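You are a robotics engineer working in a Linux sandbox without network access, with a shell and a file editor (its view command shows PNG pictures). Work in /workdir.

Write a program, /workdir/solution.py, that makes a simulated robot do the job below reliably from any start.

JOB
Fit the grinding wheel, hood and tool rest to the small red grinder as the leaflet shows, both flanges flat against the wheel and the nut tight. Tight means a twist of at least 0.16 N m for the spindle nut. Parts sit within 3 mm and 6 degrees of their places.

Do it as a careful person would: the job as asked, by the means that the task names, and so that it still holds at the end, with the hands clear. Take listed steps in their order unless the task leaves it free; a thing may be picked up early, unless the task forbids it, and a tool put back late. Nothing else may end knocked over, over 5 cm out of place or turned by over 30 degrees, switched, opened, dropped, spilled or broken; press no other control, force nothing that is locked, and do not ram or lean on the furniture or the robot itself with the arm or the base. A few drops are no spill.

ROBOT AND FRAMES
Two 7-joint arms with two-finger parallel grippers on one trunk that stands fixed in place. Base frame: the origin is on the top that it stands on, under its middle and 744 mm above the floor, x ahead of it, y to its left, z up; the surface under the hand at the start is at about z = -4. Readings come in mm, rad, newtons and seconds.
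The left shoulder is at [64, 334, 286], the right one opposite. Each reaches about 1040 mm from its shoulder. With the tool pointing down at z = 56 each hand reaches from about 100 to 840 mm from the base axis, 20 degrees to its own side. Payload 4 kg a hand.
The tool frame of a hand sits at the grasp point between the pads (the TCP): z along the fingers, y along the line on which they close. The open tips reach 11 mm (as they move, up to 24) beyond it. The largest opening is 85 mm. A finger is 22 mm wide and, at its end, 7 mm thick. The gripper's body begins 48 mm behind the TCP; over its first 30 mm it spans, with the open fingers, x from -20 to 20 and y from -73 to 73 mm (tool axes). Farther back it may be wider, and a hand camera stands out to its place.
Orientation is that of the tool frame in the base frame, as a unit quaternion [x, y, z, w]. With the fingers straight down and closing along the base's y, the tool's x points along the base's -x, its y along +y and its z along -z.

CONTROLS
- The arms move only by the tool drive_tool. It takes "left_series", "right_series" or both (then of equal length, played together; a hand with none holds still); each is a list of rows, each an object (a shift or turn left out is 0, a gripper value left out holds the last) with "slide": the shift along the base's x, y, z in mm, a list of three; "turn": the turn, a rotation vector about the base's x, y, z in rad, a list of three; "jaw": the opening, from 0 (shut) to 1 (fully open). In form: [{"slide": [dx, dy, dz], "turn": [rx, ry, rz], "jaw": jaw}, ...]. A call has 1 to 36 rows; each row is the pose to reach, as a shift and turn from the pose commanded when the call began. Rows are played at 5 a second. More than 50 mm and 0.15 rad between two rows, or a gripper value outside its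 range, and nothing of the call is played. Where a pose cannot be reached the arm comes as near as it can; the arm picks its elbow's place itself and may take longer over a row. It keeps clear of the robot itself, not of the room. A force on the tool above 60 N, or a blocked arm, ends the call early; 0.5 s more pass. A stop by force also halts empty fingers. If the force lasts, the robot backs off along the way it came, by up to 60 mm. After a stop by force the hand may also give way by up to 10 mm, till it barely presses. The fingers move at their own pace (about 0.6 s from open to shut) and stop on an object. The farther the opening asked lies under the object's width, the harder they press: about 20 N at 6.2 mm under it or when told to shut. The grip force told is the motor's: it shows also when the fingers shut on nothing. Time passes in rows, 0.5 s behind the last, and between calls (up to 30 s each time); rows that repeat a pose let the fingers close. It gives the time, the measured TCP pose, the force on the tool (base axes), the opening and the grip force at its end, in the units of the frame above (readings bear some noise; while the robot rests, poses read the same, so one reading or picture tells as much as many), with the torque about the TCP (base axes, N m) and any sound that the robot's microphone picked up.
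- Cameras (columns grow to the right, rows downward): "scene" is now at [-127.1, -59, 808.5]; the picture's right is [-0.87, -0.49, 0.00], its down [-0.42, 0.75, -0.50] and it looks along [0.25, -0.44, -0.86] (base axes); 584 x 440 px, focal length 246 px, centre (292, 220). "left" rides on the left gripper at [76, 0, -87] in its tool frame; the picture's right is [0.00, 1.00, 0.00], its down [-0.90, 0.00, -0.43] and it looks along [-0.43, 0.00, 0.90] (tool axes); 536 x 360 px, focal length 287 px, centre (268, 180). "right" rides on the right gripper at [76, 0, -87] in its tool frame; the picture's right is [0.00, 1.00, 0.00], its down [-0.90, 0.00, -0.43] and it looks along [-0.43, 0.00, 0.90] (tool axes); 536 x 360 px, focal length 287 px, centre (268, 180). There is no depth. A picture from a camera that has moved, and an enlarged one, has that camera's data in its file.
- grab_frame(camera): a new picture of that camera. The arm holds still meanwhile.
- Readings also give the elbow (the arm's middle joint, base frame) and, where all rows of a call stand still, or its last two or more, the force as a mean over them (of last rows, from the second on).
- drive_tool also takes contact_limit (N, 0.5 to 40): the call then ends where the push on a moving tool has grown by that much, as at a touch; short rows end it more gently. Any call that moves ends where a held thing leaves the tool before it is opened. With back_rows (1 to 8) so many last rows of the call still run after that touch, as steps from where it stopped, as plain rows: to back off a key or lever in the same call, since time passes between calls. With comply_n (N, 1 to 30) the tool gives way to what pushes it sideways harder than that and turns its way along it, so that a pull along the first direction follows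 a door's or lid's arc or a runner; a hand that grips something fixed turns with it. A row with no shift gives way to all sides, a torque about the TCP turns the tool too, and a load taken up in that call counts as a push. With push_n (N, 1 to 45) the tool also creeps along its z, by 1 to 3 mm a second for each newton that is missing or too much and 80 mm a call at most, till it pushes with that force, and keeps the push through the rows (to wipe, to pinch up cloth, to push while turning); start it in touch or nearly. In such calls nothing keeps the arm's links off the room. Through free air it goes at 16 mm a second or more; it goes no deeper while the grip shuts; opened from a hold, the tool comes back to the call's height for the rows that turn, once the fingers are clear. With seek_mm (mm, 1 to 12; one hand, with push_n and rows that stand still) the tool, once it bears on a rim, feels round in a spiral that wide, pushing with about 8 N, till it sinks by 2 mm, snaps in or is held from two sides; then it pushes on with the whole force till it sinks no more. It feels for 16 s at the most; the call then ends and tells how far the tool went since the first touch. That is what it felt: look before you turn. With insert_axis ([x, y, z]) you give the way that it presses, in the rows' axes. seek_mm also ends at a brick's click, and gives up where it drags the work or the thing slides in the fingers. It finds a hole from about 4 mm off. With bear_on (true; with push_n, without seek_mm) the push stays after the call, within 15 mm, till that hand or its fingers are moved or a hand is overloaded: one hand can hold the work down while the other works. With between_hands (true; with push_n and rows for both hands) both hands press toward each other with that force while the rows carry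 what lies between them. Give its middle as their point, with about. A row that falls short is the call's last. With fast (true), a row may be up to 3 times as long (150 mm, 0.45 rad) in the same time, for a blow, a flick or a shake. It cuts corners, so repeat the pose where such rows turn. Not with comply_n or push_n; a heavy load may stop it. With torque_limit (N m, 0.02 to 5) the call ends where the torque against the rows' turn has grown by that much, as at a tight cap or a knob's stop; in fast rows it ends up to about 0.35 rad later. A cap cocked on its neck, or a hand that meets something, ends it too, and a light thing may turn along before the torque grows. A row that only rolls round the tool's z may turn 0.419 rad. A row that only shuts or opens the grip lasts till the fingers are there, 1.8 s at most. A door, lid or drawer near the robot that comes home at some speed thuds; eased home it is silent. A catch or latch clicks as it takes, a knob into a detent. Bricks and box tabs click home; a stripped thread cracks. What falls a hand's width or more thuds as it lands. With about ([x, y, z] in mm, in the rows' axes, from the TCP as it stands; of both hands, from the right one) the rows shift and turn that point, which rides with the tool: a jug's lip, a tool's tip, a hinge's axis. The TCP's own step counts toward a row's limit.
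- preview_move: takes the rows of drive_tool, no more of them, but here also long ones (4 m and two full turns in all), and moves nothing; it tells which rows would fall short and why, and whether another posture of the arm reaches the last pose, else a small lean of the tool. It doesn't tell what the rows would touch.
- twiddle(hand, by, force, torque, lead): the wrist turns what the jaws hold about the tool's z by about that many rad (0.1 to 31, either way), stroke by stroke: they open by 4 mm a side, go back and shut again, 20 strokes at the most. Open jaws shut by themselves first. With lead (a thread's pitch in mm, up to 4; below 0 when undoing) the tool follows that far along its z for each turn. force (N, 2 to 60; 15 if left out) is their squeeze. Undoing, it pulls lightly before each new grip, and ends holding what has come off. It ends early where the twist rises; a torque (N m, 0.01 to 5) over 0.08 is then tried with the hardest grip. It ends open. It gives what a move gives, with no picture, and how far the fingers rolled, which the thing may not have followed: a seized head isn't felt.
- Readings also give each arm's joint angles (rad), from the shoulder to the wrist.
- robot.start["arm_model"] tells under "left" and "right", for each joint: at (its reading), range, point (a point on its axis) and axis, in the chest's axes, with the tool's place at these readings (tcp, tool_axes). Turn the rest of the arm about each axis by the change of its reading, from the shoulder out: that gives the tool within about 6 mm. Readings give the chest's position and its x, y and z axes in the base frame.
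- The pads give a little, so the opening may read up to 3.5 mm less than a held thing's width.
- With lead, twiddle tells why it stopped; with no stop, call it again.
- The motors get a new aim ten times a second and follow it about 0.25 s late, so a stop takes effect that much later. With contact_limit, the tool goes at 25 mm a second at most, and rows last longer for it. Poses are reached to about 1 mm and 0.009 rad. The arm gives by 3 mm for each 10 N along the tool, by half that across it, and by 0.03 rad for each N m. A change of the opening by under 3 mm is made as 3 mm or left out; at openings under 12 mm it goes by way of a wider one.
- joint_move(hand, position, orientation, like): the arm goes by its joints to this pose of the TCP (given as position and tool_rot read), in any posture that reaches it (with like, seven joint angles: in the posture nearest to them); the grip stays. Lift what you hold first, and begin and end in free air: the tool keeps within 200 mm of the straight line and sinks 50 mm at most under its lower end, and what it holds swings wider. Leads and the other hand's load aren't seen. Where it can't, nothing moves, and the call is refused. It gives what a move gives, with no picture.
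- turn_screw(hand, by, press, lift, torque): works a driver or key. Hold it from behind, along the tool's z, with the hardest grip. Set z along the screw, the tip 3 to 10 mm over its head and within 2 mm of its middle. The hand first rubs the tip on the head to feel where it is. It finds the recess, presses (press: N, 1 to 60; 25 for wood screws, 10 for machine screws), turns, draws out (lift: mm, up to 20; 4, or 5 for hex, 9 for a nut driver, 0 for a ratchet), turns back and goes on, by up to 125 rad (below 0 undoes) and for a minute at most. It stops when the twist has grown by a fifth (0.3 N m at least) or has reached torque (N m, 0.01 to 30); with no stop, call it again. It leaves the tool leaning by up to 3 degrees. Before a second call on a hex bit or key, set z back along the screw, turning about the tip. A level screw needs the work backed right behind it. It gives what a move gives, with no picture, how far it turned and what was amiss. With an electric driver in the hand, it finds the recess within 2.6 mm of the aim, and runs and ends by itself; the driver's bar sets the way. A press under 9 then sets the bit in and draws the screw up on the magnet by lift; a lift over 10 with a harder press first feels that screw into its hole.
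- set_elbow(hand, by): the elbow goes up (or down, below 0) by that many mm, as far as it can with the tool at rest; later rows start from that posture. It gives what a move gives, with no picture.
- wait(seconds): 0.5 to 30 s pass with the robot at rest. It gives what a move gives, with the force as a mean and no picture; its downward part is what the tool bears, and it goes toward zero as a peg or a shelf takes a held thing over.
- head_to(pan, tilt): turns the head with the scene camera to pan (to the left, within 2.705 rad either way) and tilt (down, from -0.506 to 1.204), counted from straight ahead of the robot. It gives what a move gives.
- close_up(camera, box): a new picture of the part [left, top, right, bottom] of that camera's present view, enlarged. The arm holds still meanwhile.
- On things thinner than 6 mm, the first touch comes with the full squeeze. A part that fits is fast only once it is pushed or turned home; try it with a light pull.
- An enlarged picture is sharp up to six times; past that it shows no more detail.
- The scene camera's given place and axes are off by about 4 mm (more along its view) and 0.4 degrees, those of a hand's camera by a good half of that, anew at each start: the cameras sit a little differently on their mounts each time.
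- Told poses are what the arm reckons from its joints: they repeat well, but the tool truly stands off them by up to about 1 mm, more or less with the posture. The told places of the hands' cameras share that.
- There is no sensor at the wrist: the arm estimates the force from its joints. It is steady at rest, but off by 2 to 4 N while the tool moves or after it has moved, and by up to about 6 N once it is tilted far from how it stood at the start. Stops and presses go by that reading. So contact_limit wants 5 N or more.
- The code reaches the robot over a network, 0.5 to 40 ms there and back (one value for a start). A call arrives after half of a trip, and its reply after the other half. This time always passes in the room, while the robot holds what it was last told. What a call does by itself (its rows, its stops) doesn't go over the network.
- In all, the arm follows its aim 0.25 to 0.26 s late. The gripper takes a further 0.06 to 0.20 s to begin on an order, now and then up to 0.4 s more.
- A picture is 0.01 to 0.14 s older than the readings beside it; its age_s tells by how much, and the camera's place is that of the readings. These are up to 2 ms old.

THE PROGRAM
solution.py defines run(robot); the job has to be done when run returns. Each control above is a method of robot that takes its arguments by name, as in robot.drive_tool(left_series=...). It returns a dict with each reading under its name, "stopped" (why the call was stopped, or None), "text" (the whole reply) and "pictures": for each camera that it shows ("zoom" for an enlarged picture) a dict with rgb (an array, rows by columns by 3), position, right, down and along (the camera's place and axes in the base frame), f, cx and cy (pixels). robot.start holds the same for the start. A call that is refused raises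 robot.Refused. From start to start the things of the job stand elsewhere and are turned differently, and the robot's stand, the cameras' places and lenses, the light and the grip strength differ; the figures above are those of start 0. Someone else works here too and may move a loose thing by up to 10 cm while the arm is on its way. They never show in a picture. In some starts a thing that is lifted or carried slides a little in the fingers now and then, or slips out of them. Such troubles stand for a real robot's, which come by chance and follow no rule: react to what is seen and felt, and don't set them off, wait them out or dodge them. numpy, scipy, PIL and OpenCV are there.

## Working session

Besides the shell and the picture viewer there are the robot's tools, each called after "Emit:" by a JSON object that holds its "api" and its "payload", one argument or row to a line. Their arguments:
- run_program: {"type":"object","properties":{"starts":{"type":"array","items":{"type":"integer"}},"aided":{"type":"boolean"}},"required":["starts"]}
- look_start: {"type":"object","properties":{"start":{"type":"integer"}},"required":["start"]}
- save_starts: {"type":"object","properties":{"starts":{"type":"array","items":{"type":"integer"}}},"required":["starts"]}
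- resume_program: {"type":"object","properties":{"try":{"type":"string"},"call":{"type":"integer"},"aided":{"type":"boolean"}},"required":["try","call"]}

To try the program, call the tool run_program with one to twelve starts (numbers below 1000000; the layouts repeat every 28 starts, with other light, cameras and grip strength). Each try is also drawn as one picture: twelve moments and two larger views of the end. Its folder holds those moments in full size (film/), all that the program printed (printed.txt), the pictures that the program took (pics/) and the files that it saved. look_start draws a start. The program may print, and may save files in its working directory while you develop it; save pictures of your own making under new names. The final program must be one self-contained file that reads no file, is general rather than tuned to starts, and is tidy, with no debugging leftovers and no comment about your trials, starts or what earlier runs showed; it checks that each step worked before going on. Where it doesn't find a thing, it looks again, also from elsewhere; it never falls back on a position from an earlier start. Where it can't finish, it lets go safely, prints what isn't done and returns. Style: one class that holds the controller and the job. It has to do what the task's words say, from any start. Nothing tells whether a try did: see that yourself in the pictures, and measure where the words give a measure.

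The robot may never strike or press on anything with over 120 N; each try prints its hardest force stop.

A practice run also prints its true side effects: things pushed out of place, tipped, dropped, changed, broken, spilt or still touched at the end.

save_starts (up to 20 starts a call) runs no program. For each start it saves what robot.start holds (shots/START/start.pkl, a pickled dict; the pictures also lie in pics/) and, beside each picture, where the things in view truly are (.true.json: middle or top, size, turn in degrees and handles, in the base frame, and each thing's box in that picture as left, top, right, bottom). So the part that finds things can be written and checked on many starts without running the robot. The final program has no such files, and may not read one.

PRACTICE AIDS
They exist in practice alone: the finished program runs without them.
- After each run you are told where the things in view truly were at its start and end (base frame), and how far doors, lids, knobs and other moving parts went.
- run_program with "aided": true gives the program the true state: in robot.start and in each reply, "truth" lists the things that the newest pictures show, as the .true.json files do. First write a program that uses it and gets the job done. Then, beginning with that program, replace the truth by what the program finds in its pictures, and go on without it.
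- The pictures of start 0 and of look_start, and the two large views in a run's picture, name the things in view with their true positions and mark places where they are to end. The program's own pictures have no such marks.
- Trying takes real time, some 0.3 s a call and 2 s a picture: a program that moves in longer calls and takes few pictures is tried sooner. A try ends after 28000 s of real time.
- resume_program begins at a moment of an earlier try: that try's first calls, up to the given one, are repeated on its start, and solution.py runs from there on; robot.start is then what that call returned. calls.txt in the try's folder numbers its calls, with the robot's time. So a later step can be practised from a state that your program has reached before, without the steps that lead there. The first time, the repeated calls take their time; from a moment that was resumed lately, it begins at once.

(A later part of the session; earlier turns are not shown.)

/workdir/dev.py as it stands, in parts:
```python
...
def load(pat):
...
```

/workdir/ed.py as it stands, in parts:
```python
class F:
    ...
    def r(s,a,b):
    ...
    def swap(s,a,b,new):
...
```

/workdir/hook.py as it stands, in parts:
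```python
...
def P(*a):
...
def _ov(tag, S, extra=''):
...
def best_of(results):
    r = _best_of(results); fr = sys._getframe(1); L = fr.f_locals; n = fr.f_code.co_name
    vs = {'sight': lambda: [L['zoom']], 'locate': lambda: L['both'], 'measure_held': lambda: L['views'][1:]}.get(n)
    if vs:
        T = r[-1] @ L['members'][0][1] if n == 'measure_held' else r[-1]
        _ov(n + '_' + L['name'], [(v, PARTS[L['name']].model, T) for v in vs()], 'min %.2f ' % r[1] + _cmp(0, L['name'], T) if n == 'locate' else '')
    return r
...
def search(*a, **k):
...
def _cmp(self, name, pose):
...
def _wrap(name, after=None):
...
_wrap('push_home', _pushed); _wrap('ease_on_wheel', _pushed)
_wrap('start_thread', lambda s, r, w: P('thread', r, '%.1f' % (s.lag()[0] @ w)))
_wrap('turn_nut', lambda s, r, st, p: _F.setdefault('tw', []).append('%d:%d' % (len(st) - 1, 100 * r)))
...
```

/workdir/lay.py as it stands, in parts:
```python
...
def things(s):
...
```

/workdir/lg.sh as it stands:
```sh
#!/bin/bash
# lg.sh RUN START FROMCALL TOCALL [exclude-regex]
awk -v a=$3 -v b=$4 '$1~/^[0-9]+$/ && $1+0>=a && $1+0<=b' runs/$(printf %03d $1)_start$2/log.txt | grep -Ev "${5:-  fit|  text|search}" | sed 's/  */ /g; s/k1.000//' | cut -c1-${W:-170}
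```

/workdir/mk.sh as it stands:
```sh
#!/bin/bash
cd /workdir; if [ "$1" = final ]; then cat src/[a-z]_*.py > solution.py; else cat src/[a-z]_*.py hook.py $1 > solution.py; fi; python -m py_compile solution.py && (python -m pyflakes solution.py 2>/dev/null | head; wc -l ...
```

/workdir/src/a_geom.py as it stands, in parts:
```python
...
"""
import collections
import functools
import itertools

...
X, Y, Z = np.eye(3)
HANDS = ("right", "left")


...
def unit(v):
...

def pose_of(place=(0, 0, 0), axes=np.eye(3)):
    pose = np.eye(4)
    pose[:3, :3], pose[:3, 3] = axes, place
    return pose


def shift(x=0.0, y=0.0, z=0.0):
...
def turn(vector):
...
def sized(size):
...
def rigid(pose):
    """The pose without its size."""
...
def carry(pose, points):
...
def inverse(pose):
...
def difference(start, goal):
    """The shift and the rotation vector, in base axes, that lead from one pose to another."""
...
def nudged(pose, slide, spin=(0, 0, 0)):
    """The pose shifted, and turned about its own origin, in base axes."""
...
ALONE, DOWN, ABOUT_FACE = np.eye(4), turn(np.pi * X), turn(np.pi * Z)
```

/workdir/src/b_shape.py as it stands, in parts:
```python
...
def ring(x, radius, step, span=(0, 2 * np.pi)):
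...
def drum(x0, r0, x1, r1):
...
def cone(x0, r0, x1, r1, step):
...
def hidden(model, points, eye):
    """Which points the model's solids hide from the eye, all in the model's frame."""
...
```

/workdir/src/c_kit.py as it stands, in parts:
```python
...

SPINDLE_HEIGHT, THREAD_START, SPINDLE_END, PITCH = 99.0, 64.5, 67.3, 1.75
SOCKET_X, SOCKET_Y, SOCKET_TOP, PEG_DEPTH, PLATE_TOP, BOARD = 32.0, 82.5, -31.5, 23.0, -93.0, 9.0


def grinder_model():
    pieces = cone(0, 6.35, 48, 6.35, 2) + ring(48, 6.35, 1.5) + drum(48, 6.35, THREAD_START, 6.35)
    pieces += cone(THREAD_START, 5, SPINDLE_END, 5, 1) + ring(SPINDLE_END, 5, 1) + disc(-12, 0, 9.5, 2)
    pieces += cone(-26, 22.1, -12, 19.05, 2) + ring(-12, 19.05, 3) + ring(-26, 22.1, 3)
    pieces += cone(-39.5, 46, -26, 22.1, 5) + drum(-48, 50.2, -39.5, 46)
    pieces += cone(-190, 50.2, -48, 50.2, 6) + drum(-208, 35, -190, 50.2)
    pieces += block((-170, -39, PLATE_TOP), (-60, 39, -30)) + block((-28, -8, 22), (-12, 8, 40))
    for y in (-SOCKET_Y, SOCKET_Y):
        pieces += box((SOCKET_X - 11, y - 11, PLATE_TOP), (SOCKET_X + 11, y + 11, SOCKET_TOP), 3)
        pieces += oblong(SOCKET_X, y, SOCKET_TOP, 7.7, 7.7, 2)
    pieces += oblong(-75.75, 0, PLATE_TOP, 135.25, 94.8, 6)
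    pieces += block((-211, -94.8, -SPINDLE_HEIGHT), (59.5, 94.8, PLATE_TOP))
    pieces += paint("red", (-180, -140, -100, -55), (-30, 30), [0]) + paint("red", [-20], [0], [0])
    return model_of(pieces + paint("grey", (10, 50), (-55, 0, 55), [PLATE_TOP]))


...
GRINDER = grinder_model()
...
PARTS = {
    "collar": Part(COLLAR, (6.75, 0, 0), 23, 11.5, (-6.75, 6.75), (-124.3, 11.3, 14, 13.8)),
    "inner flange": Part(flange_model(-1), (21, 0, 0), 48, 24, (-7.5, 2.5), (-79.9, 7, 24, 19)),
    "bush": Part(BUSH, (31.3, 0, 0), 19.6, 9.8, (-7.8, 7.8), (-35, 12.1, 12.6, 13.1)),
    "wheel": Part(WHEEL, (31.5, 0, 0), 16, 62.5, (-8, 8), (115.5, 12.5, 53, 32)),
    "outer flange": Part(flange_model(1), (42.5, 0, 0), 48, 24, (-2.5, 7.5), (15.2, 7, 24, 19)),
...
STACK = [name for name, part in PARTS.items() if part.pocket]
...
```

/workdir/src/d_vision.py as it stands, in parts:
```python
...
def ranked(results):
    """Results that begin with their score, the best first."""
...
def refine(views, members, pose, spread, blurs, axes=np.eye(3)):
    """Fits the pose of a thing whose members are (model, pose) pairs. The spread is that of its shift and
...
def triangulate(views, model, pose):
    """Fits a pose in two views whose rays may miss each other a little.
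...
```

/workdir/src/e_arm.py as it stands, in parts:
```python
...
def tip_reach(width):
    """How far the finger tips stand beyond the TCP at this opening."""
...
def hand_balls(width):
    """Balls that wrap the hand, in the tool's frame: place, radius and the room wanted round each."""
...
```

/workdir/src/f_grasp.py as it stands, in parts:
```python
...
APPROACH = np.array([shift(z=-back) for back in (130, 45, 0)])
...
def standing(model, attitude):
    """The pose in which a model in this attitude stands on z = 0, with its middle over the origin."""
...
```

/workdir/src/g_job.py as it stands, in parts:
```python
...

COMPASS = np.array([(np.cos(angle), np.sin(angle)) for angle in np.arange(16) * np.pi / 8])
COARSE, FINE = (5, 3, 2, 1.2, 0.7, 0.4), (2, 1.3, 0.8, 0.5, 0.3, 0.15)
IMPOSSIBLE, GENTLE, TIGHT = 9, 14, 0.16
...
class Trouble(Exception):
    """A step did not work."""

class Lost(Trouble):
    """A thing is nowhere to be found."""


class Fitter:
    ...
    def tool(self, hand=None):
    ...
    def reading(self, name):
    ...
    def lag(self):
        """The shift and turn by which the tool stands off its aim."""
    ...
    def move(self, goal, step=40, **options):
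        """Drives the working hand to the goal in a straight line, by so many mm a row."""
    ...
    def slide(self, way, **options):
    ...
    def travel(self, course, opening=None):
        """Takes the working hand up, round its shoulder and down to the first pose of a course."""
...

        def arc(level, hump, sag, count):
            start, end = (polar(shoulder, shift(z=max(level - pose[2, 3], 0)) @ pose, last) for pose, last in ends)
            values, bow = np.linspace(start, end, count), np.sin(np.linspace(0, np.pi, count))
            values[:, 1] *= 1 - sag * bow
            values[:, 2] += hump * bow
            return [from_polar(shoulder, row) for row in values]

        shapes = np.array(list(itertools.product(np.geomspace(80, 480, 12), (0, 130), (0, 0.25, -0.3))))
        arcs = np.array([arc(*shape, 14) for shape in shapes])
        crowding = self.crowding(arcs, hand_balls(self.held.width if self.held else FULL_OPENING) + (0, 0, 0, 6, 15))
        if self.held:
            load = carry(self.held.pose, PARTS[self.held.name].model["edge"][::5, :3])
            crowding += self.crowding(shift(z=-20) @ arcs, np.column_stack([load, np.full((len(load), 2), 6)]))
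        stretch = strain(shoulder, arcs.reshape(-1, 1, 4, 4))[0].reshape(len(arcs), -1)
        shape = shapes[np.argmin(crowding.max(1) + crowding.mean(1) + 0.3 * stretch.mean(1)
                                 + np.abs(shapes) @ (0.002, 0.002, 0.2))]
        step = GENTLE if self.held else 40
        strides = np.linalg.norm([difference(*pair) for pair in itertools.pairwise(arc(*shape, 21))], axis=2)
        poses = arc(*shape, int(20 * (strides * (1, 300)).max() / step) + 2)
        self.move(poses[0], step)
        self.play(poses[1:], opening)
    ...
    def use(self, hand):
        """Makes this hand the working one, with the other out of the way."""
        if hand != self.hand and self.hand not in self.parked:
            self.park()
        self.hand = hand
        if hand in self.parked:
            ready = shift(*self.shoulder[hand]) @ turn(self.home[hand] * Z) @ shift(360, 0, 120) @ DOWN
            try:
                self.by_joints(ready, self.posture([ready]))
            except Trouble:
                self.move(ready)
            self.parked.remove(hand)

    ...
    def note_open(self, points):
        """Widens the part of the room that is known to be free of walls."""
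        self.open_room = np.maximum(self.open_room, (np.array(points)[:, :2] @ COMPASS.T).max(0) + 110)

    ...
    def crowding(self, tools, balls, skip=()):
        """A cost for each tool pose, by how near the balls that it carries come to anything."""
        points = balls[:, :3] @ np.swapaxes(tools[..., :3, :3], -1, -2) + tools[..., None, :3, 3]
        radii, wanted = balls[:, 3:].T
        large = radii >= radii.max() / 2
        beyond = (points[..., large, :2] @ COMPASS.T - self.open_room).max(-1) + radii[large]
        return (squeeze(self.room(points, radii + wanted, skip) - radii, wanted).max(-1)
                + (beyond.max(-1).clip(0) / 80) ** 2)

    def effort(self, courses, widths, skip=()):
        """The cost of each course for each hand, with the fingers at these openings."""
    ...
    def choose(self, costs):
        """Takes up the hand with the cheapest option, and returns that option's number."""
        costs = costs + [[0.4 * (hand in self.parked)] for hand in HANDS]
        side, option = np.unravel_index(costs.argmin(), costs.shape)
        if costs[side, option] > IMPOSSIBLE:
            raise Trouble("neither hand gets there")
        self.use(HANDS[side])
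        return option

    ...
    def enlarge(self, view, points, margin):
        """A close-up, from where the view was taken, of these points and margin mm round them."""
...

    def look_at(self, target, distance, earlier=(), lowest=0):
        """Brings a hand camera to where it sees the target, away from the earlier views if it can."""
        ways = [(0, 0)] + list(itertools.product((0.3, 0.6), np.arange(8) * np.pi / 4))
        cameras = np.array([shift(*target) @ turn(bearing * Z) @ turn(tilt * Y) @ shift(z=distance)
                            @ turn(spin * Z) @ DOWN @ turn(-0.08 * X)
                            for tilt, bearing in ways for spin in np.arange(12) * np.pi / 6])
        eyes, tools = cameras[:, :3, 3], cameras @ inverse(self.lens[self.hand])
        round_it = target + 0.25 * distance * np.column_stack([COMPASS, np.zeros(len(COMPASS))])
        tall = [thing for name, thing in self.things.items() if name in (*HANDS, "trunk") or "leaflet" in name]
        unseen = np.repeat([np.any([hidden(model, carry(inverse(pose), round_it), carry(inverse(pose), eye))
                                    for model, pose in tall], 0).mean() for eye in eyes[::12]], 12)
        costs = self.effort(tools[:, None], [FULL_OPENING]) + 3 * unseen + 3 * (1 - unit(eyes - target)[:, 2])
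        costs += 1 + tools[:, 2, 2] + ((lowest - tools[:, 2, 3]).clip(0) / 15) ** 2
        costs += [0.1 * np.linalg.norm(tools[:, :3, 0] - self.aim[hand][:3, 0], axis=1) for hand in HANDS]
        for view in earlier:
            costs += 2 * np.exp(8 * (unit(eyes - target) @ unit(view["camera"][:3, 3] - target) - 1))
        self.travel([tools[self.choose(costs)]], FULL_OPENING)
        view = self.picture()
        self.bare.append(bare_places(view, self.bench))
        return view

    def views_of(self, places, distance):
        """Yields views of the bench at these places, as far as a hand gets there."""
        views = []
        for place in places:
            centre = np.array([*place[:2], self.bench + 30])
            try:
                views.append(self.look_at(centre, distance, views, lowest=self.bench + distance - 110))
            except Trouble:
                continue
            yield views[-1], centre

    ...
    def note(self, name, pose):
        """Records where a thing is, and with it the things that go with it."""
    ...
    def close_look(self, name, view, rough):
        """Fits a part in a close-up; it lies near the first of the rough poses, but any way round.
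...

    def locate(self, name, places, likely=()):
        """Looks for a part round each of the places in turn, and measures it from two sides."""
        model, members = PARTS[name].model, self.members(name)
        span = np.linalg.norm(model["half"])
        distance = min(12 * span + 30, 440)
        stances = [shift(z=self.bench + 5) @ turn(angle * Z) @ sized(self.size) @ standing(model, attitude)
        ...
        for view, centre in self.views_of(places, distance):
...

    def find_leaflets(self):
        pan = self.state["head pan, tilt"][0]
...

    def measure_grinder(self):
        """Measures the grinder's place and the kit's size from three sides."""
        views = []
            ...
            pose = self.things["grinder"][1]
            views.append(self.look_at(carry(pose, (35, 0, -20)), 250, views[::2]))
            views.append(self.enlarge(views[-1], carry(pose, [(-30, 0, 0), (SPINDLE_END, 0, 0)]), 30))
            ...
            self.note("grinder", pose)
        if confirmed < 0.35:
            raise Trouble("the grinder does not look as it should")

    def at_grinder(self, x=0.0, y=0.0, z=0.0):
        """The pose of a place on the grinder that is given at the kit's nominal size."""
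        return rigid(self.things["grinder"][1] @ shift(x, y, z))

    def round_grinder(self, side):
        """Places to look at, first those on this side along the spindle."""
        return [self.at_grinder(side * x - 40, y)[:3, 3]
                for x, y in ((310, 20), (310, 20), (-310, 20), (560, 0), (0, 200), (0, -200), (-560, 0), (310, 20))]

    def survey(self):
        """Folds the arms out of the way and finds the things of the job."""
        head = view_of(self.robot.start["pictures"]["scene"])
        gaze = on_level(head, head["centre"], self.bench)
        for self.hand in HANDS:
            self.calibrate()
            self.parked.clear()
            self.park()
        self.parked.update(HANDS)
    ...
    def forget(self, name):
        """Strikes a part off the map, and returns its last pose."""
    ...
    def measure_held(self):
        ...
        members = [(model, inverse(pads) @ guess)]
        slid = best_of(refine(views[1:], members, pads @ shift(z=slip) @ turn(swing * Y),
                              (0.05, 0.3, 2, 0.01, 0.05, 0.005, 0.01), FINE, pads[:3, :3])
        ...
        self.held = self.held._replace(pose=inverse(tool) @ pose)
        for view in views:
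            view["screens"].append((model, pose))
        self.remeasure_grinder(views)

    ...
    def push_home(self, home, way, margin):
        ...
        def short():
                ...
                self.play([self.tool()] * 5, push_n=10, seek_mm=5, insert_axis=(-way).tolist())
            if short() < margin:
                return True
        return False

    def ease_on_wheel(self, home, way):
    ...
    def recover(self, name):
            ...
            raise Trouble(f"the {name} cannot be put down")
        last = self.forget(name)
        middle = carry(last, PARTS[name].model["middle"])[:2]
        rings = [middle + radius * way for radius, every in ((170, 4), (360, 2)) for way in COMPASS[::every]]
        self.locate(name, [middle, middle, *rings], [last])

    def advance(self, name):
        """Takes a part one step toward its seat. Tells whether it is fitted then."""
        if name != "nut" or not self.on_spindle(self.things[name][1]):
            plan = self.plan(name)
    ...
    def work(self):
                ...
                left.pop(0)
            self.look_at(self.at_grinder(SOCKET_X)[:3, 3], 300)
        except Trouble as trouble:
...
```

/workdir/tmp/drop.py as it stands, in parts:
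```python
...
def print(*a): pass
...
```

```bash
cd /workdir && python rc.py 27 11 117 132; python ov.py 27:11:34,35; python - <<'E'
import pickle
st,rec=pickle.load(open('runs/027_start11/rec.pkl','rb'))
for i in range(118,129):
    R=rec[i-1][2]; print(i,[(t['centre'],t['yaw'],t['tilt']) for t in R.get('truth',[]) if 'spacer' in t['name']])
E
```

```text
117 drive 3 0.37670850286460855 t160.9 [260.  -37.9  56.3] F [0.6 1.8 0.7] w 32.6 g 0.1 
119 drive 1 0.37670850286460855 t161.8 [260.  -38.3  56.5] F [0.2 1.2 0.2] w 32.6 g 0.0 
120 drive 2  t164.2 [263.9  -6.7  24.1] F [ 0.8 -0.3  1.3] w 32.6 g 0.0 
121 drive 1 0.0 t165.1 [264.   -6.8  24.3] F [ 0.9 -0.4  1.9] w 21.5 g 33.0 
122 drive 5  t166.7 [263.6  -7.1  56.3] F [0.7 1.1 0.2] w 21.5 g 32.9 
123 drive 9  t169.1 [263.  -7. 181.] F [ 0.3  1.9 -0.2] w 21.5 g 32.7 
124 drive 36  t176.8 [258.1 -24.8 180.3] F [0.4 3.5 2.4] w 21.5 g 32.8 
125 drive 31  t183.6 [253.3 -40.5 180.5] F [ 2.7  1.9 -0.8] w 21.5 g 32.7 
126 drive 6  t185.3 [253.5 -40.5  98.2] F [0.6 2.7 2.1] w 21.5 g 32.9 
129 drive 2  t186.8 [254.3 -33.1 104.1] F [ 1.   3.8 -0.1] w 21.5 g 33.1 
130 drive 35  t188.8 [255.2 -25.3 104.8] F [1.6 0.4 1.8] w 21.5 g 32.6 ["stopped in row 8 (left hand): the force on the tool changed by as much as was asked; the commanded pose now lies on the row's line, as far along as the tool got"]
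131 drive 3  t190.0 [255.1 -24.3 105.7] F [ 1.2 -8.   3.7] w 21.5 g 32.2 
132 drive 5  t196.7 [263.   47.8 112.7] F [1.8 1.8 1.8] w 21.5 g 32.9 ['the left tool went since the first touch: [7.7, 72.1, 6.8]', 'stopped in row 5 (left hand): it sank and bears again, or is held from two sides; the commanded pose is now the measured one']
118 [([264.0, 2.0, -1.0], 9.0, 0)]
119 [([264.0, 2.0, -1.0], 9.0, 0)]
120 [([264.0, 2.0, -1.0], 9.0, 0)]
121 [([265.0, 2.0, -1.0], 8.0, 0)]
122 [([264.0, 1.0, 31.0], 8.0, 0)]
123 [([264.0, -3.0, 155.0], 3.0, 53)]
124 [([245.0, -7.0, 167.0], -109.0, 99)]
125 [([255.0, -15.0, 177.0], 166.0, 143)]
126 [([255.0, -15.0, 95.0], 166.0, 143)]
127 [([255.0, -15.0, 95.0], 166.0, 143)]
128 [([255.0, -15.0, 95.0], 166.0, 143)]
```

View /workdir/tmp/m.png

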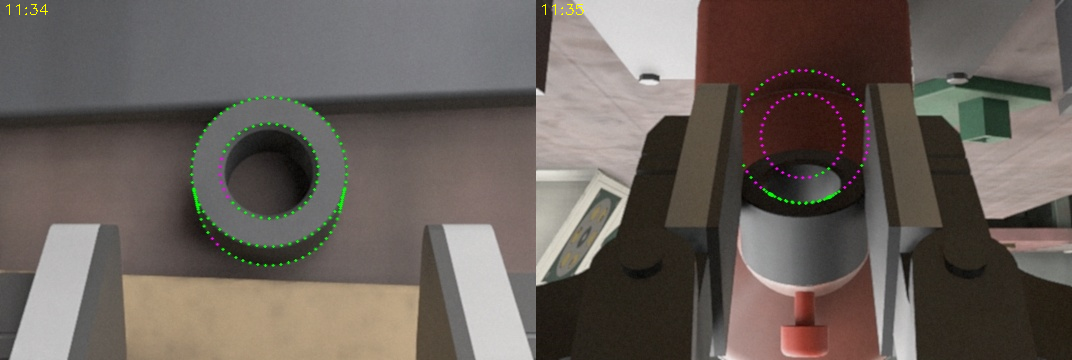

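```bash
cd /workdir && python - <<'E'
import pickle
for s in (11,12):
    st,rec=pickle.load(open(f'runs/027_start{s}/rec.pkl','rb'))
    print(s,[(t['name'][:10],round(t['centre'][2]-t['size'][2]/2,1),t['size']) for t in st['truth'] if t['name'] in('wheel rack','peg holder','leaflet','spacer collar')])
E
grep -h "note grinder" runs/027_start11/log.txt | tail -2;  grep -h "note grinder" runs/027_start12/log.txt | tail -1; grep -hE "note (collar|bush|inner|outer|wheel)|PLAN" runs/027_start12/log.txt | sed 's/  */ /g' | cut -c1-170
```

```text
11 [('spacer col', 5.5, [22.0, 22.0, 13.0]), ('leaflet', -8.5, [435.0, 199.0, 275.0]), ('wheel rack', -8.5, [289.0, 106.0, 31.0]), ('peg holder', -8.5, [145.0, 77.0, 33.0])]
12 [('spacer col', 13.5, [22.0, 21.0, 13.0]), ('leaflet', 0.5, [411.0, 188.0, 259.0]), ('peg holder', -0.5, [144.0, 77.0, 33.0]), ('wheel rack', -0.5, [287.0, 105.0, 31.0])]
  36    44 note grinder [260.2  71.7  89. ] y-94.2 t0.0 k0.961 
  41    50 note grinder [260.7  71.7  89.8] y-94.3 t0.0 k0.957 
  41    50 note grinder [199.  173.4  95.3] y-88.5 t0.0 k0.957 
 67 94 PLAN collar left final w22 c0.7 tips [ 3. 0. -4.] z [ 0. -0. -1.] x [1. 0. 0.] tilts 0 9
 111 154 note collar [ 22.1 116.7 10.1] y-97.1 t0.2 k0.957 ERR [ 0.1 0.7 -0.9] true [22.0, 116.0, 11.0] yaw -7.0 tilt 90
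 111 154 PLAN collar right final w22 c0.1 tips [ 3. 0. -8.] z [ 0. -0. -1.] x [1. 0. 0.] tilts 0 0
 141 222 PLAN inner flange right final w46 c0.0 tips [ 0. 0. -8.] z [ 0. -0. -1.] x [1. 0. 0.] tilts 9 9
 200 296 note inner flange [248.1 6.4 32.1] y-114.3 t0.1 k0.957 ERR [ 0. -0.4 0.1] true [249.0, 9.0, 32.0] yaw 156.0 tilt 90
 200 296 PLAN inner flange right final w46 c0.0 tips [ 0. 0. -8.] z [ 0. -0. -1.] x [1. 0. 0.] tilts 9 9
 223 334 PLAN bush right final w19 c1.1 tips [ 6. 0. -3.1] z [ 0. -0. -1.] x [1. 0. 0.] tilts 0 9
 250 368 note bush [210.8 -56.1 20.3] y-95.5 t118.0 k0.957 ERR [-0.2 -0.1 0.3] true [211.0, -56.0, 20.0] yaw 99.0 tilt 29
 250 368 PLAN bush left final w19 c1.5 tips [-0.9 0. -7.5] z [-0.9 -0. -0.5] x [ 0.5 0. -0.9] tilts 4 61
 281 427 PLAN wheel left final w15 c0.0 tips [ 0. 0. 28.7] z [ 0. -0. -1.] x [0. 1. 0.] tilts 0 0
 308 459 note wheel [ 2.4 -147.3 7.4] y-138.5 t89.7 k0.957 ERR [-2.6 0.7 -4.6] true [5.0, -148.0, 12.0] yaw -93.0 tilt 176
 308 459 PLAN wheel left REGRASP [ 341.3 -220.2 60.2] y90.0 t0.0 k1.000 w51 c2.0 tips [10.3 34.5 -7.9] z [-0.7 -0. -0.7] x [ 0.7 0. -0.7] tilts 44 46
 327 508 PLAN wheel left final w15 c0.0 tips [ 0. 0. 28.7] z [ 0. -0. -1.] x [0. 1. 0.] tilts 0 0
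 365 573 note wheel [201. 135.7 94.7] y-88.8 t7.5 k0.957 ERR [ 1. -0.3 0.7] true [200.0, 136.0, 94.0] yaw 1.0 tilt 82
 365 573 PLAN wheel left final w15 c0.0 tips [ 0. 0. 28.7] z [ 0. -0. -1.] x [0. 1. 0.] tilts 7 0
 389 607 PLAN outer flange left final w46 c1.0 tips [ 9.4 0. -7.8] z [-0.2 -0. -1. ] x [ 1. 0. -0.2] tilts 11 11
 418 643 note outer flange [201.1 -92.8 27.7] y-115.0 t80.1 k0.957 ERR [-1.2 -0.6 0.4] true [202.0, -93.0, 25.0] yaw -24.0 tilt 159
 418 643 PLAN outer flange left REGRASP [ 21.7 -136. 23.5] y180.0 t0.0 k1.000 w46 c1.5 tips [-4.5 0. -7.7] z [ 0.5 0. -0.9] x [-0.9 0. -0.5] tilts 41 32
 435 681 PLAN outer flange left final w46 c1.0 tips [ 9.4 0. -7.8] z [-0.2 -0. -1. ] x [ 1. 0. -0.2] tilts 12 11
 458 720 PLAN nut left final w33 c0.1 tips [ 3. 0. -8.] z [ 0. -0. -1.] x [1. 0. 0.] tilts 0 0
 475 738 PLAN nut left final w33 c0.0 tips [-1.6 0. -7.8] z [-0.2 -0. -1. ] x [ 1. 0. -0.2] tilts 1 14
 562 838 PLAN nut left final w33 c1.0 tips [11. 0. -8.] z [ 0. -0. -1.] x [1. 0. 0.] tilts 1 9
```

```bash
cd /workdir && cat > bz.py <<'E'
import pickle,glob,re,sys,numpy as np
for d in sorted(glob.glob('runs/*')):
    if int(d[5:8])<int(sys.argv[1]): continue
    try: st,rec=pickle.load(open(d+'/rec.pkl','rb')); L=open(d+'/log.txt').read()
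    except Exception: continue
    T=[t for R in [st]+[r[2] for r in rec[:70]] for t in R.get('truth',[]) if t['name'] in('wheel rack','peg holder','leaflet')]
    g=re.findall(r'note grinder \[\s*(\S+)\s+(\S+)\s+([^\] ]+)\s*\] y(\S+) t\S+ k(\S+)',L)
    if not T or not g: continue
    b=np.mean([t['centre'][2]-t['size'][2]/2 for t in T]); k=[t['size'][0]/300 for t in T if t['name']=='wheel rack'][0]
    G=re.findall(r'G \[\s*(\S+)\s+(\S+)\s+([^\] ]+)\s*\]',L); g=np.array(g,float)
    print(d[5:],'ktrue %.3f'%k,'dk',np.round(g[1:,4]-k,3),'dz',np.round(g[1:,2]-b-99*k,1),'xy drift',np.round(np.array(G[min(5,len(G)-1)],float)[:2]-g[-1,:2],1) if G else '')
E
python bz.py 10; W=150 ./lg.sh 27 11 0 42 '  text|  jm|leaflet|search|spot'
```

```text
018_start0 ktrue 0.970 dk [-0.011 -0.006 -0.007] dz [3.2 1.9 1.9] xy drift 
018_start9 ktrue 0.943 dk [-0.022  0.002 -0.003] dz [6.4 0.6 1.3] xy drift 
019_start1 ktrue 0.943 dk [-0.013  0.001  0.001] dz [3.5 0.  0.2] xy drift [-0.3 -0.2]
020_start0 ktrue 0.970 dk [-0.014 -0.002 -0.005] dz [3.3 0.7 1. ] xy drift [ 0.2 -0.5]
020_start1 ktrue 0.943 dk [-0.014  0.002  0.002] dz [ 3.5 -0.1 -0.1] xy drift [-0.1  0.6]
020_start2 ktrue 0.980 dk [ 0.    -0.002 -0.004] dz [0.4 1.  1.5] xy drift [ 0.3 -0.2]
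020_start3 ktrue 0.973 dk [-0.011 -0.002 -0.003] dz [3.  0.7 0.6] xy drift [-1.3  0.6]
020_start4 ktrue 1.023 dk [ 0.032 -0.001 -0.   ] dz [-5.5  2.1  2.5] xy drift [ 0.4 -0.1]
020_start5 ktrue 0.970 dk [-0.009 -0.005 -0.005] dz [2.7 1.2 1.1] xy drift [0.  0.7]
021_start10 ktrue 0.953 dk [-0.004  0.001  0.002] dz [2.3 1.2 0.9] xy drift [-1.7 -0.2]
021_start11 ktrue 0.963 dk [-0.028 -0.003 -0.004] dz [7.7 2.1 3. ] xy drift [1.4 0. ]
021_start2 ktrue 0.980 dk [ 0.001  0.    -0.004] dz [0.4 0.6 1.5] xy drift [ 0.3 -0.2]
021_start3 ktrue 0.973 dk [-0.011 -0.     0.001] dz [ 2.9  0.2 -0.4] xy drift [-0.7  0.9]
021_start6 ktrue 0.923 dk [-0.035 -0.001 -0.003] dz [11.8  2.4  2.7] xy drift [0.1 0. ]
021_start7 ktrue 0.957 dk [-0.001 -0.007 -0.008] dz [0.5 1.8 2.1] xy drift [-0.6 -0.4]
021_start8 ktrue 0.967 dk [-0.027 -0.005 -0.007] dz [7.2 1.4 2.1] xy drift [-1. -1.]
021_start9 ktrue 0.943 dk [-0.021  0.004  0.001] dz [6.5 0.1 0.2] xy drift [0.5 0.7]
022_start8 ktrue 0.967 dk [-0.027 -0.005 -0.006] dz [7.1 1.3 1.7] xy drift 
024_start3 ktrue 0.973 dk [-0.013 -0.004 -0.002] dz [2.9 0.7 0.1] xy drift [-0.3  1.2]
024_start8 ktrue 0.967 dk [-0.027 -0.005 -0.006] dz [7.1 1.3 1.6] xy drift [ 0.1 -0.9]
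026_start11 ktrue 0.963 dk [-0.027 -0.001 -0.005] dz [7.7 1.7 2.8] xy drift 
027_start11 ktrue 0.963 dk [-0.027 -0.002 -0.006] dz [7.7 2.1 2.9] xy drift [ 1.5 -3.1]
027_start12 ktrue 0.957 dk [ 0.002 -0.002  0.   ] dz [0.7 1.3 0.8] xy drift [-0.1 -0.1]
 24 35 travel right [275.7 19. 358.7] tilt 0.36 [ 0.9 0. 0.2 1.7 -0.2 1.1 0.7] plan [ 1.2 0. 0. 1.7 -0.2 1.1 0.7]
 26 35 note grinder [260.6 71.4 95. ] y-94.1 t0.0 k0.944 
 29 41 travel right [223. 18. 217.1] tilt 0.36 [ 1.1 0.1 0.3 2.1 -0.5 0.7 1.2] plan [ 1.3 0.1 0. 2.1 -0.4 0.7 1.1]
 31 41 fit 15 measure_grinder_ share 0.68 939 [260. 70.8 94.6] y-94.2 t0.0 k0.936 f725 
 31 41 note grinder [260. 70.8 94.6] y-94.2 t0.0 k0.936 
 34 44 travel right [290.2 70.6 215.2] tilt 0.24 [ 0.8 0.6 0.4 1.3 -0.1 1.4 0.4] plan [1. 0.6 0. 1.3 0.1 1.4 0.2]
 36 44 fit 16 measure_grinder_ share 0.68 1683 [260.2 71.7 89. ] y-94.2 t0.0 k0.961 f674 
 36 44 note grinder [260.2 71.7 89. ] y-94.2 t0.0 k0.961 
 39 50 travel right [257.6 -7.9 209.1] tilt 0.24 [ 1. 0.2 -0.1 2.1 0.2 0.7 2.3] plan [0.9 0.2 0. 2.1 0.2 0.7 2.3]
 41 50 fit 17 measure_grinder_ share 0.64 2893 [260.7 71.7 89.8] y-94.3 t0.0 k0.957 f645 
 41 50 note grinder [260.7 71.7 89.8] y-94.3 t0.0 k0.957 
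```

```bash
cd /workdir && grep -nE "60 N|force on the tool (rose|went|was|exceed)|blocked" runs/027_start11/log.txt | cut -c1-220 | head -5; grep "note leaflet" runs/027_start11/log.txt | sed 's/  */ /g' | cut -c1-160; ls runs/027_start11/film | head -20; tail -3 runs/027_start11/log.txt | cut -c1-200
```

```text
207: 279   399   text drive_tool ['stops so far: 1, the hardest at 60 N', 'stopped in row 19 (left hand): the force on the tool passed its limit at 60 N (the readings are from after the stop); the commanded pose is now t
208: 279   399 !! travel stopped in row 19 (left hand): the force on the tool passed its limit at 60 N (the readings are from after the stop); the commanded pose is now the measured one
209: 280   400   text drive_tool ['stops so far: 1, the hardest at 60 N']
210: 281   401   text drive_tool ['stops so far: 1, the hardest at 60 N']
211: 282   402   text drive_tool ['stops so far: 1, the hardest at 60 N']
 20 26 note leaflet 4 [532. 81.2 -5. ] y-92.4 t0.0 k1.037 ERR [-7. -1.8 3.5] true [539.0, 83.0, 129.0] yaw -93.0 tilt 0
 20 26 note leaflet 5 [622.5 861.7 -5.4] y-94.0 t0.0 k1.006 ERR [ 83.5 778.7 -1.2] true [539.0, 83.0, 129.0] yaw -93.0 tilt 0
00_0s.png
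01_26s.png
02_44s.png
03_68s.png
04_96s.png
05_116s.png
06_146s.png
07_177s.png
08_220s.png
09_285s.png
10_338s.png
11_402s.png
KeyError: 'collar'

 282   402 cpu 90
```

```bash
cd /workdir && W=150 ./lg.sh 27 11 255 279 '  text|  fit|search'; python - <<'E'
import pickle,numpy as np
np.set_printoptions(suppress=True,precision=2)
st,rec=pickle.load(open('runs/027_start11/rec.pkl','rb'))
for i in (277,278,279):
    c,k,R=rec[i-1]; print(i,c,R['left_position'],R['left_tool_rot'],R['left_elbow'],R['left_joint angles'],R['left_contact_force'], (k.get('left_series') or [0])[-1])
E
python ov.py 27:11:f11
```

```text
 256 355 travel left [617.8 360.5 146.9] tilt 0.57 [ 3.1 -1.2 -1.9 1.1 -1.4 2. 2.1] plan [ 0.3 0.9 0. 1.1 -0.5 1.5 1.7]
 261 374 jm left arrive [594.4 348.4 294.5] [ 0. 0.7 0.6 1.2 -0.8 1.6 -2.7] [ 0. 0.6 0.6 1.2 -0.8 1.6 -2.7]
 262 375 travel left [594.4 348.4 109.1] tilt 0.51 [ 0. 0.8 0.5 1.5 -0.9 1.3 -2.4] plan [ 0.3 0.8 -0. 1.5 -0.6 1.1 -2.7]
 267 380 travel left [583.3 360. 147.2] tilt 0.51 [ 0. 0.8 0.5 1.5 -0.9 1.3 -2.5] plan [ 0.3 0.7 -0. 1.5 -0.5 1.2 -2.7]
 275 392 travel left [636.3 396.6 129.7] tilt 0.06 [ 0.1 0.8 0. 1.3 -0. 1. 0.1] plan [ 0.1 0.8 0. 1.3 -0. 1. 0.1]
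 279 399 !! travel stopped in row 19 (left hand): the force on the tool passed its limit at 60 N (the readings are from after the stop); the commandedTraceback (most recent call last):
  File "<stdin>", line 5, in <module>
KeyError: 'left_position'
```

View /workdir/tmp/m.png

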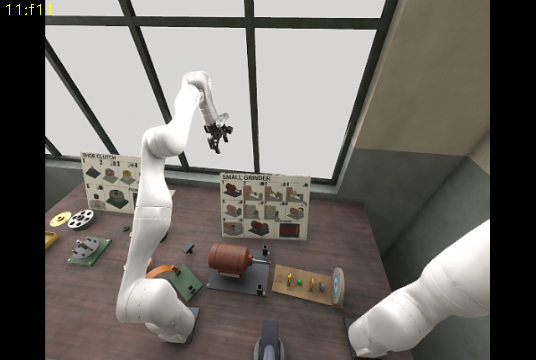

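```bash
cd /workdir && python - <<'E'
import pickle,numpy as np
from dev import *
np.set_printoptions(suppress=True,precision=2)
st,rec=pickle.load(open('runs/027_start11/rec.pkl','rb'))
for i in (275,278,279):
    c,k,R=rec[i-1]; T=pose_of(R['left_position'],Rotation.from_quat(R['left_tool_rot']).as_matrix()); b=hand_balls(85.)
    print(i,c,R['left_position'],T[:3,0],T[:3,2],R['left_contact_force'], 'maxx',(carry(T,b[:,:3])[:,0]+b[:,3]).max(), len(k.get('left_series',[])))
rows=rec[278][1]['left_series']; print(np.array([r['slide'] for r in rows])[::4]+rec[277][2]['left_position'])
E
```

```text
275 drive_tool [636.7, 396.6, 129.7] [ 1.   -0.    0.06] [ 0.06  0.   -1.  ] [0.4, 3.0, 0.8] maxx 728.0633944145733 1
278 drive_tool [636.2, 396.3, 250.7] [1.   0.   0.06] [ 0.06  0.   -1.  ] [0.6, 1.3, 0.0] maxx 727.6134228737726 4
279 drive_tool [749.3, 284.5, 252.6] [-0.28 -0.95  0.1 ] [ 0.11 -0.14 -0.98] [-6.3, 3.0, 2.0] maxx 813.8611002220086 19
[[619.74 388.49 271.94]
 [561.6  360.15 345.75]
 [543.49 337.39 379.49]
 [587.8  317.81 358.87]
 [690.34 296.48 292.62]]
```

```bash
cd /workdir && W=170 ./lg.sh 27 12 458 476 '  text|search|close_|travel'; python rc.py 27 12 463 470; python ev.py 27 12 | grep -i nut | head -8
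```

```text
 458 720 fit 101 sight_outer flange share 0.75 204 [199.7 131.7 95.2] y-89.0 t0.0 k0.957 f979 
 458 720 sight outer flange [199.7 131.7 95.2] y-89.0 t0.0 k0.957 ERR [-0.3 0.3 0.2] true [200.0, 129.0, 95.0] yaw 1.0 tilt 90
 458 720 OFF outer flange 1.0 0.007 [ 0.9 -0.2 -0.1]
 458 720 PLAN nut left final w33 c0.1 tips [ 3. 0. -8.] z [ 0. -0. -1.] x [1. 0. 0.] tilts 0 0
 462 725 fit 102 sight_nut share 0.33 139 [ 189.1 -118.6 25.4] y-113.9 t0.0 k0.952 f1423 
 462 725 !! sight the nut is not where it should be
 475 738 fit 104 locate_nut share 0.77 250 [ 190.4 -117.5 26.4] y-114.3 t10.5 k0.957 f858 min 0.78 ERR [-1.6 -0.5 0.4] true [192.0, -117.0, 26.0] yaw -25.0 tilt 100
 475 738 note nut [ 190.4 -117.5 26.4] y-114.3 t10.5 k0.957 ERR [-1.6 -0.5 0.4] true [192.0, -117.0, 26.0] yaw -25.0 tilt 100
 475 738 PLAN nut left final w33 c0.0 tips [-1.6 0. -7.8] z [-0.2 -0. -1. ] x [ 1. 0. -0.2] tilts 1 14
463 drive 1  t726.2 [ 191.5 -116.2  170.4] F [ 0.6 -1.1 -0.5] w 85.2 g 0.0 
464 drive 1 1.0 t727.0 [ 191.5 -116.2  170.5] F [ 0.6 -1.1 -0.5] w 85.2 g 0.1 
465 drive 5  t729.3 [ 192.  -117.1  215. ] F [-0.4  1.3 -1.2] w 85.2 g 0.0 
466 drive 1  t730.1 [ 192.  -116.9  214.9] F [-0.4  1.3 -1.3] w 85.2 g 0.0 
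467 drive 3 1.0 t731.2 [212.8 -80.4 248.6] F [-0.6 -2.8 -3.6] w 85.2 g 0.0 
468 drive 1  t731.9 [213.1 -80.6 248.3] F [-0.4 -3.3 -3. ] w 85.2 g 0.0 
 SLIP 487 spindle nut [-168. -468.  123.] dt 7.9 up 109 w 0.0 [-141.0, 308.0, 16.0] tilt 90
 SLIP 488 spindle nut [-219.  -27.  431.] dt 8.6 up 109 w 0.0 [-335.0, 266.0, -425.0] tilt 149
 SLIP 489 spindle nut [-483.   44.  266.] dt 9.4 up 109 w 0.0 [-750.0, 47.0, -718.0] tilt 55
 MOVED 489 490 t763 spindle nut [-750.0, 47.0, -718.0] [ -97. -288.   -6.] 37.0 tilt 90 hand [194. -61. 151.]
 MOVED 490 491 t765 spindle nut [-847.0, -241.0, -724.0] [ -99. -323.    0.] 0.0 tilt 90 hand [192. -63. 196.]
 MOVED 491 492 t766 spindle nut [-946.0, -564.0, -724.0] [ -44. -146.    0.] 180.0 tilt 90 hand [192. -63. 195.]
 MOVED 492 493 t767 spindle nut [-990.0, -710.0, -724.0] [-12. -25.   0.] -171.0 tilt 90 hand [159. -80. 248.]
```

```bash
cd /workdir && cp -r src old/src_ctx4 && cat ed.py && python - <<'E'
from ed import F
with F('src/g_job.py') as f:
    # travel: lower levels, steeper wall cost
    f.r('np.geomspace(80, 480, 12), (0, 130)', 'np.geomspace(55, 480, 14), (0, 130)')
    f.r('self.crowding(shift(z=-20) @ arcs,', 'self.crowding(shift(z=-12) @ arcs,')
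    f.r('(beyond.max(-1).clip(0) / 80) ** 2', '(beyond.max(-1).clip(0) / 45) ** 2')
    f.swap('    def look_at(self, target', '        cameras = np.array([shift(*target)', '''    def look_at(self, points, distance, earlier=(), lowest=0):
        """Brings a hand camera to where it sees the points, away from the earlier views if it can."""
        target = np.mean(points, 0)
        ways = [(0, 0)] + list(itertools.product((0.3, 0.6), np.arange(8) * np.pi / 4))
''')
    f.swap('        round_it = target +', '        costs = self.effort(tools[:, None]', '''        unseen = np.repeat([np.any([hidden(model, carry(inverse(pose), points), carry(inverse(pose), eye))
                                    for model, pose in self.things.values()], 0).mean() for eye in eyes[::12]], 12)
''')
    f.r('''                views.append(self.look_at(centre, distance, views, lowest=self.bench + distance - 110))
''','''                views.append(self.look_at(circle(centre, distance / 4), distance, views, self.bench + distance - 110))
''')
    f.r('''views.append(self.look_at(carry(pose, (35, 0, -20)), 250, views[::2]))''','''views.append(self.look_at(carry(pose, WORKPLACE), 250, views[::2]))''')
    f.r('''self.look_at(self.at_grinder(SOCKET_X)[:3, 3], 300)''','''self.look_at(carry(self.things["grinder"][1], WORKPLACE), 300)''')
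    f.r('''        if confirmed < 0.35:
            raise Trouble("the grinder does not look as it should")
''','''        if confirmed < 0.35:
            raise Trouble("the grinder does not look as it should")
        pose = nudged(pose, self.feel_spindle() * Z)
        self.note("grinder", refine(views, [(GRINDER, ALONE)], pose, (3, 3, 0, 0, 0, 0.03, 0.02), FINE)[1])

    def feel_spindle(self):
        """Touches the spindle with shut fingers, and tells how much higher it is than it seemed."""
        top = self.at_grinder(40, 0, SPINDLE_RADIUS)
        tools = [top @ turn(angle * Z) @ DOWN @ shift(z=-tip_reach(0)) for angle in np.arange(8) * np.pi / 4]
        courses = [tool @ APPROACH[1:] for tool in tools]
        above, touching = course = courses[self.choose(self.effort(shift(z=5) @ courses, [0]))]
        self.travel(course, 0)
        self.move(nudged(touching, 7 * Z))
        self.slide(-18 * Z, step=2, contact_limit=6)
        rise = self.tool()[2, 3] - touching[2, 3]
        self.move(above)
        if abs(rise) > 6:
            raise Trouble("the spindle is not where it seemed to be")
        return rise
''')
    f.r('"""Measures the grinder\'s place and the kit\'s size from three sides."""','"""Measures the grinder\'s place and the kit\'s size from three sides, and its height by touch."""')
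    f.swap('    def locate(self, name', '    def find_leaflets', '''    def second_look(self, name, zoom, poses):
        """Checks the poses from a close-up against a view from another side. Returns the best one's share, and it."""
        model = PARTS[name].model
        middle, span = carry(poses[0], model["middle"]), np.linalg.norm(model["half"])
        view = self.look_at(carry(poses[0], model["edge"][::7, :3]), 200 + span, [zoom])
        both, ray = [zoom, self.enlarge(view, [middle], 1.1 * span + 20)], unit(middle - zoom["camera"][:3, 3])
        return best_of(triangulate(both, model, nudged(pose, depth * ray))
                       for pose in poses for depth in (-10, 0, 10))[1:]

    def locate(self, name, places, likely=()):
        """Looks for a part round each of the places in turn, and measures it from two sides."""
        model, members = PARTS[name].model, self.members(name)
        span = np.linalg.norm(model["half"])
        distance, tried = min(12 * span + 30, 440), np.zeros((0, 3))
        stances = [shift(z=self.bench + 5) @ turn(angle * Z) @ sized(self.size) @ standing(model, attitude)
                   for attitude in attitudes(name) for angle in np.arange(0, 2 * np.pi, 2 / np.sqrt(span))]
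        for view, centre in self.views_of(places, distance):
            found = search(view, members, stances, self.bench, 0.43 * np.sqrt(span), centre, 0.75 * distance, 60)
            guesses, looks = [*likely, *(pose for score, pose in found if score > 0.65 * found[0][0])], []
            while guesses and len(looks) < 6:
                middles = np.array([carry(pose, model["middle"]) for pose in guesses])
                near = np.linalg.norm(middles - middles[0], axis=1) < 0.6 * span
                if (np.linalg.norm(tried - middles[0], axis=1) < 0.6 * span).sum() < 3:
                    looks.append(self.close_look(name, view, list(itertools.compress(guesses, near))))
                    tried = np.vstack([tried, middles[0]])
                guesses = list(itertools.compress(guesses, ~near))
            for confirmed, zoom, poses in ranked(looks)[:3]:
                with contextlib.suppress(OutOfReach):
                    if confirmed > 0.45:
                        confirmed, pose = self.second_look(name, zoom, poses)
                        if confirmed > (0.6 if name in STACK else 0.45):
                            return self.note(name, pose)
        raise Lost(f"the {name} is not to be found")

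''')
    f.r('''class Lost(Trouble):''','''class OutOfReach(Trouble):
    """Neither hand gets to a place."""


class Lost(Trouble):''')
    f.r('raise Trouble("neither hand gets there")','raise OutOfReach("neither hand gets there")')
    f.r('''            except Trouble:
                continue
            yield''','''            except OutOfReach:
                continue
            yield''')
    f.swap('        last = self.forget(name)', '    def advance', '''        last = self.forget(name)
        middle = carry(last, PARTS[name].model["middle"])
        try:
            self.locate(name, [middle, middle, *circle(middle, 170)[::4], *circle(middle, 360)[::2], middle], [last])
        finally:
            self.things.setdefault(name, (PARTS[name].model, last))

''')
    f.r('''COMPASS = np.array([(np.cos(angle), np.sin(angle)) for angle in np.arange(16) * np.pi / 8])
''','')
    f.r('(np.array(points)[:, :2] @ COMPASS.T)','(points @ COMPASS.T)')
    f.r('(points[..., large, :2] @ COMPASS.T','(points[..., large, :] @ COMPASS.T')
    f.swap('        slid = best_of(refine(views[1:]', '        for view in views:\n            view["screens"].append', '''
        def slipped(swings):
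            return best_of(refine(views[1:], members, pads @ shift(z=slip) @ turn(swing * Y),
                                  (0.05 + abs(swing), 0.3, 2, 0.01, 0.05, 0.005, 0.01), FINE, pads[:3, :3])
                           for slip in range(0, 28, 4) for swing in swings)

        confirmed, moved = refine(views[1:], members, pads, (0.03, 0.3, 0.03, 0.005, 0.0005, 0.002, 0.01),
                                  FINE[2:], pads[:3, :3])
        for swings, doubt in (([0] if name in STACK else (0, -0.15, 0.15), 1), (np.linspace(-1.5, 1.5, 16), 0.55)):
            if confirmed < doubt and (other := slipped(swings))[0] > confirmed + 0.05 + 0.3 * (1 - doubt):
                confirmed, moved = other
        pose = rigid(moved) @ members[0][1]
        if confirmed < 0.3:
            raise Trouble(f"the {name} does not show in the fingers")
        self.held = self.held._replace(pose=inverse(tool) @ pose)
        if np.linalg.norm(difference(guess, pose)[1]) > 0.3:
            raise Trouble(f"the {name} has swung round in the fingers")
''')
    f.r('''            if short() < margin:
                return True
        return False
''','''            if short() < margin:
                return short() > -5
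        return False
''')
with F('src/a_geom.py') as f:
    f.r('import collections\n','import collections\nimport contextlib\n')
    f.r('''HANDS = ("right", "left")
''','''COMPASS = np.array([(np.cos(angle), np.sin(angle), 0) for angle in np.arange(16) * np.pi / 8])
HANDS = ("right", "left")
''')
    f.r('''def pose_of(''','''def circle(middle, radius):
    return middle + radius * COMPASS


def pose_of(''')
with F('src/c_kit.py') as f:
    f.r('SPINDLE_HEIGHT, THREAD_START, SPINDLE_END, PITCH = 99.0, 64.5, 67.3, 1.75','SPINDLE_HEIGHT, SPINDLE_RADIUS, THREAD_START, SPINDLE_END = 99.0, 6.35, 64.5, 67.3')
    f.r('''= 32.0, 82.5, -31.5, 23.0, -93.0, 9.0
''','''= 32.0, 82.5, -31.5, 23.0, -93.0, 9.0
WORKPLACE = [(SOCKET_X, -SOCKET_Y, -30), (SOCKET_X, SOCKET_Y, -30), (40, 0, 7)]
''')
    f.r('''    pieces = cone(0, 6.35, 48, 6.35, 2) + ring(48, 6.35, 1.5) + drum(48, 6.35, THREAD_START, 6.35)
''','''    pieces = cone(0, SPINDLE_RADIUS, 48, SPINDLE_RADIUS, 2) + ring(48, SPINDLE_RADIUS, 1.5)
    pieces += drum(48, SPINDLE_RADIUS, THREAD_START, SPINDLE_RADIUS)
''')
with F('hook.py') as f:
    f.r("'locate': lambda: L['both'], 'measure_held': lambda: L['views'][1:]}","'second_look': lambda: L['both'], 'slipped': lambda: L['views'][1:]}")
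    f.r("        T = r[-1] @ L['members'][0][1] if n == 'measure_held' else r[-1]\n        _ov(n + '_' + L['name'], [(v, PARTS[L['name']].model, T) for v in vs()], 'min %.2f ' % r[1] + _cmp(0, L['name'], T) if n == 'locate' else '')",
        "        T = r[-1] @ L['members'][0][1] if n == 'slipped' else r[-1]; nm = L.get('name') or _F['self'].held.name\n        _ov(n + '_' + nm, [(v, PARTS[nm].model, T) for v in vs()], 'min %.2f ' % r[1] + _cmp(0, nm, T) if n == 'second_look' else 'firm %.2f' % fr.f_back.f_locals['confirmed'] if n == 'slipped' else '')")
    f.r("_wrap('start_thread'","_wrap('feel_spindle', lambda s, r: P('feel %.1f' % r, s.reading('contact_force'), s.lag()[0]))\n_wrap('start_thread'")
E
grep -n PITCH src/*.py; ./mk.sh
```

```text
class F:
    def __init__(s,p): s.p='/workdir/'+p; s.s=open(s.p).read()
    def __enter__(s): return s
    def __exit__(s,*e):
        if e[0] is None: open(s.p,'w').write(s.s)
    def r(s,a,b):
        assert s.s.count(a)==1,(s.s.count(a),a); s.s=s.s.replace(a,b)
    def swap(s,a,b,new):
        i=s.s.index(a); j=s.s.index(b,i) if b else len(s.s); s.s=s.s[:i]+new+s.s[j:]
1703 solution.py
```

```bash
cd /workdir && python - <<'E'
from ed import F
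with F('src/g_job.py') as f:
    f.r('''class OutOfReach(Trouble):
    """Neither hand gets to a place."""


''','')
    f.r('raise OutOfReach(','raise Trouble(');f.r('except OutOfReach','except Trouble');f.r('suppress(OutOfReach)','suppress(Trouble)')
E
./mk.sh
```

```text
1699 solution.py
```

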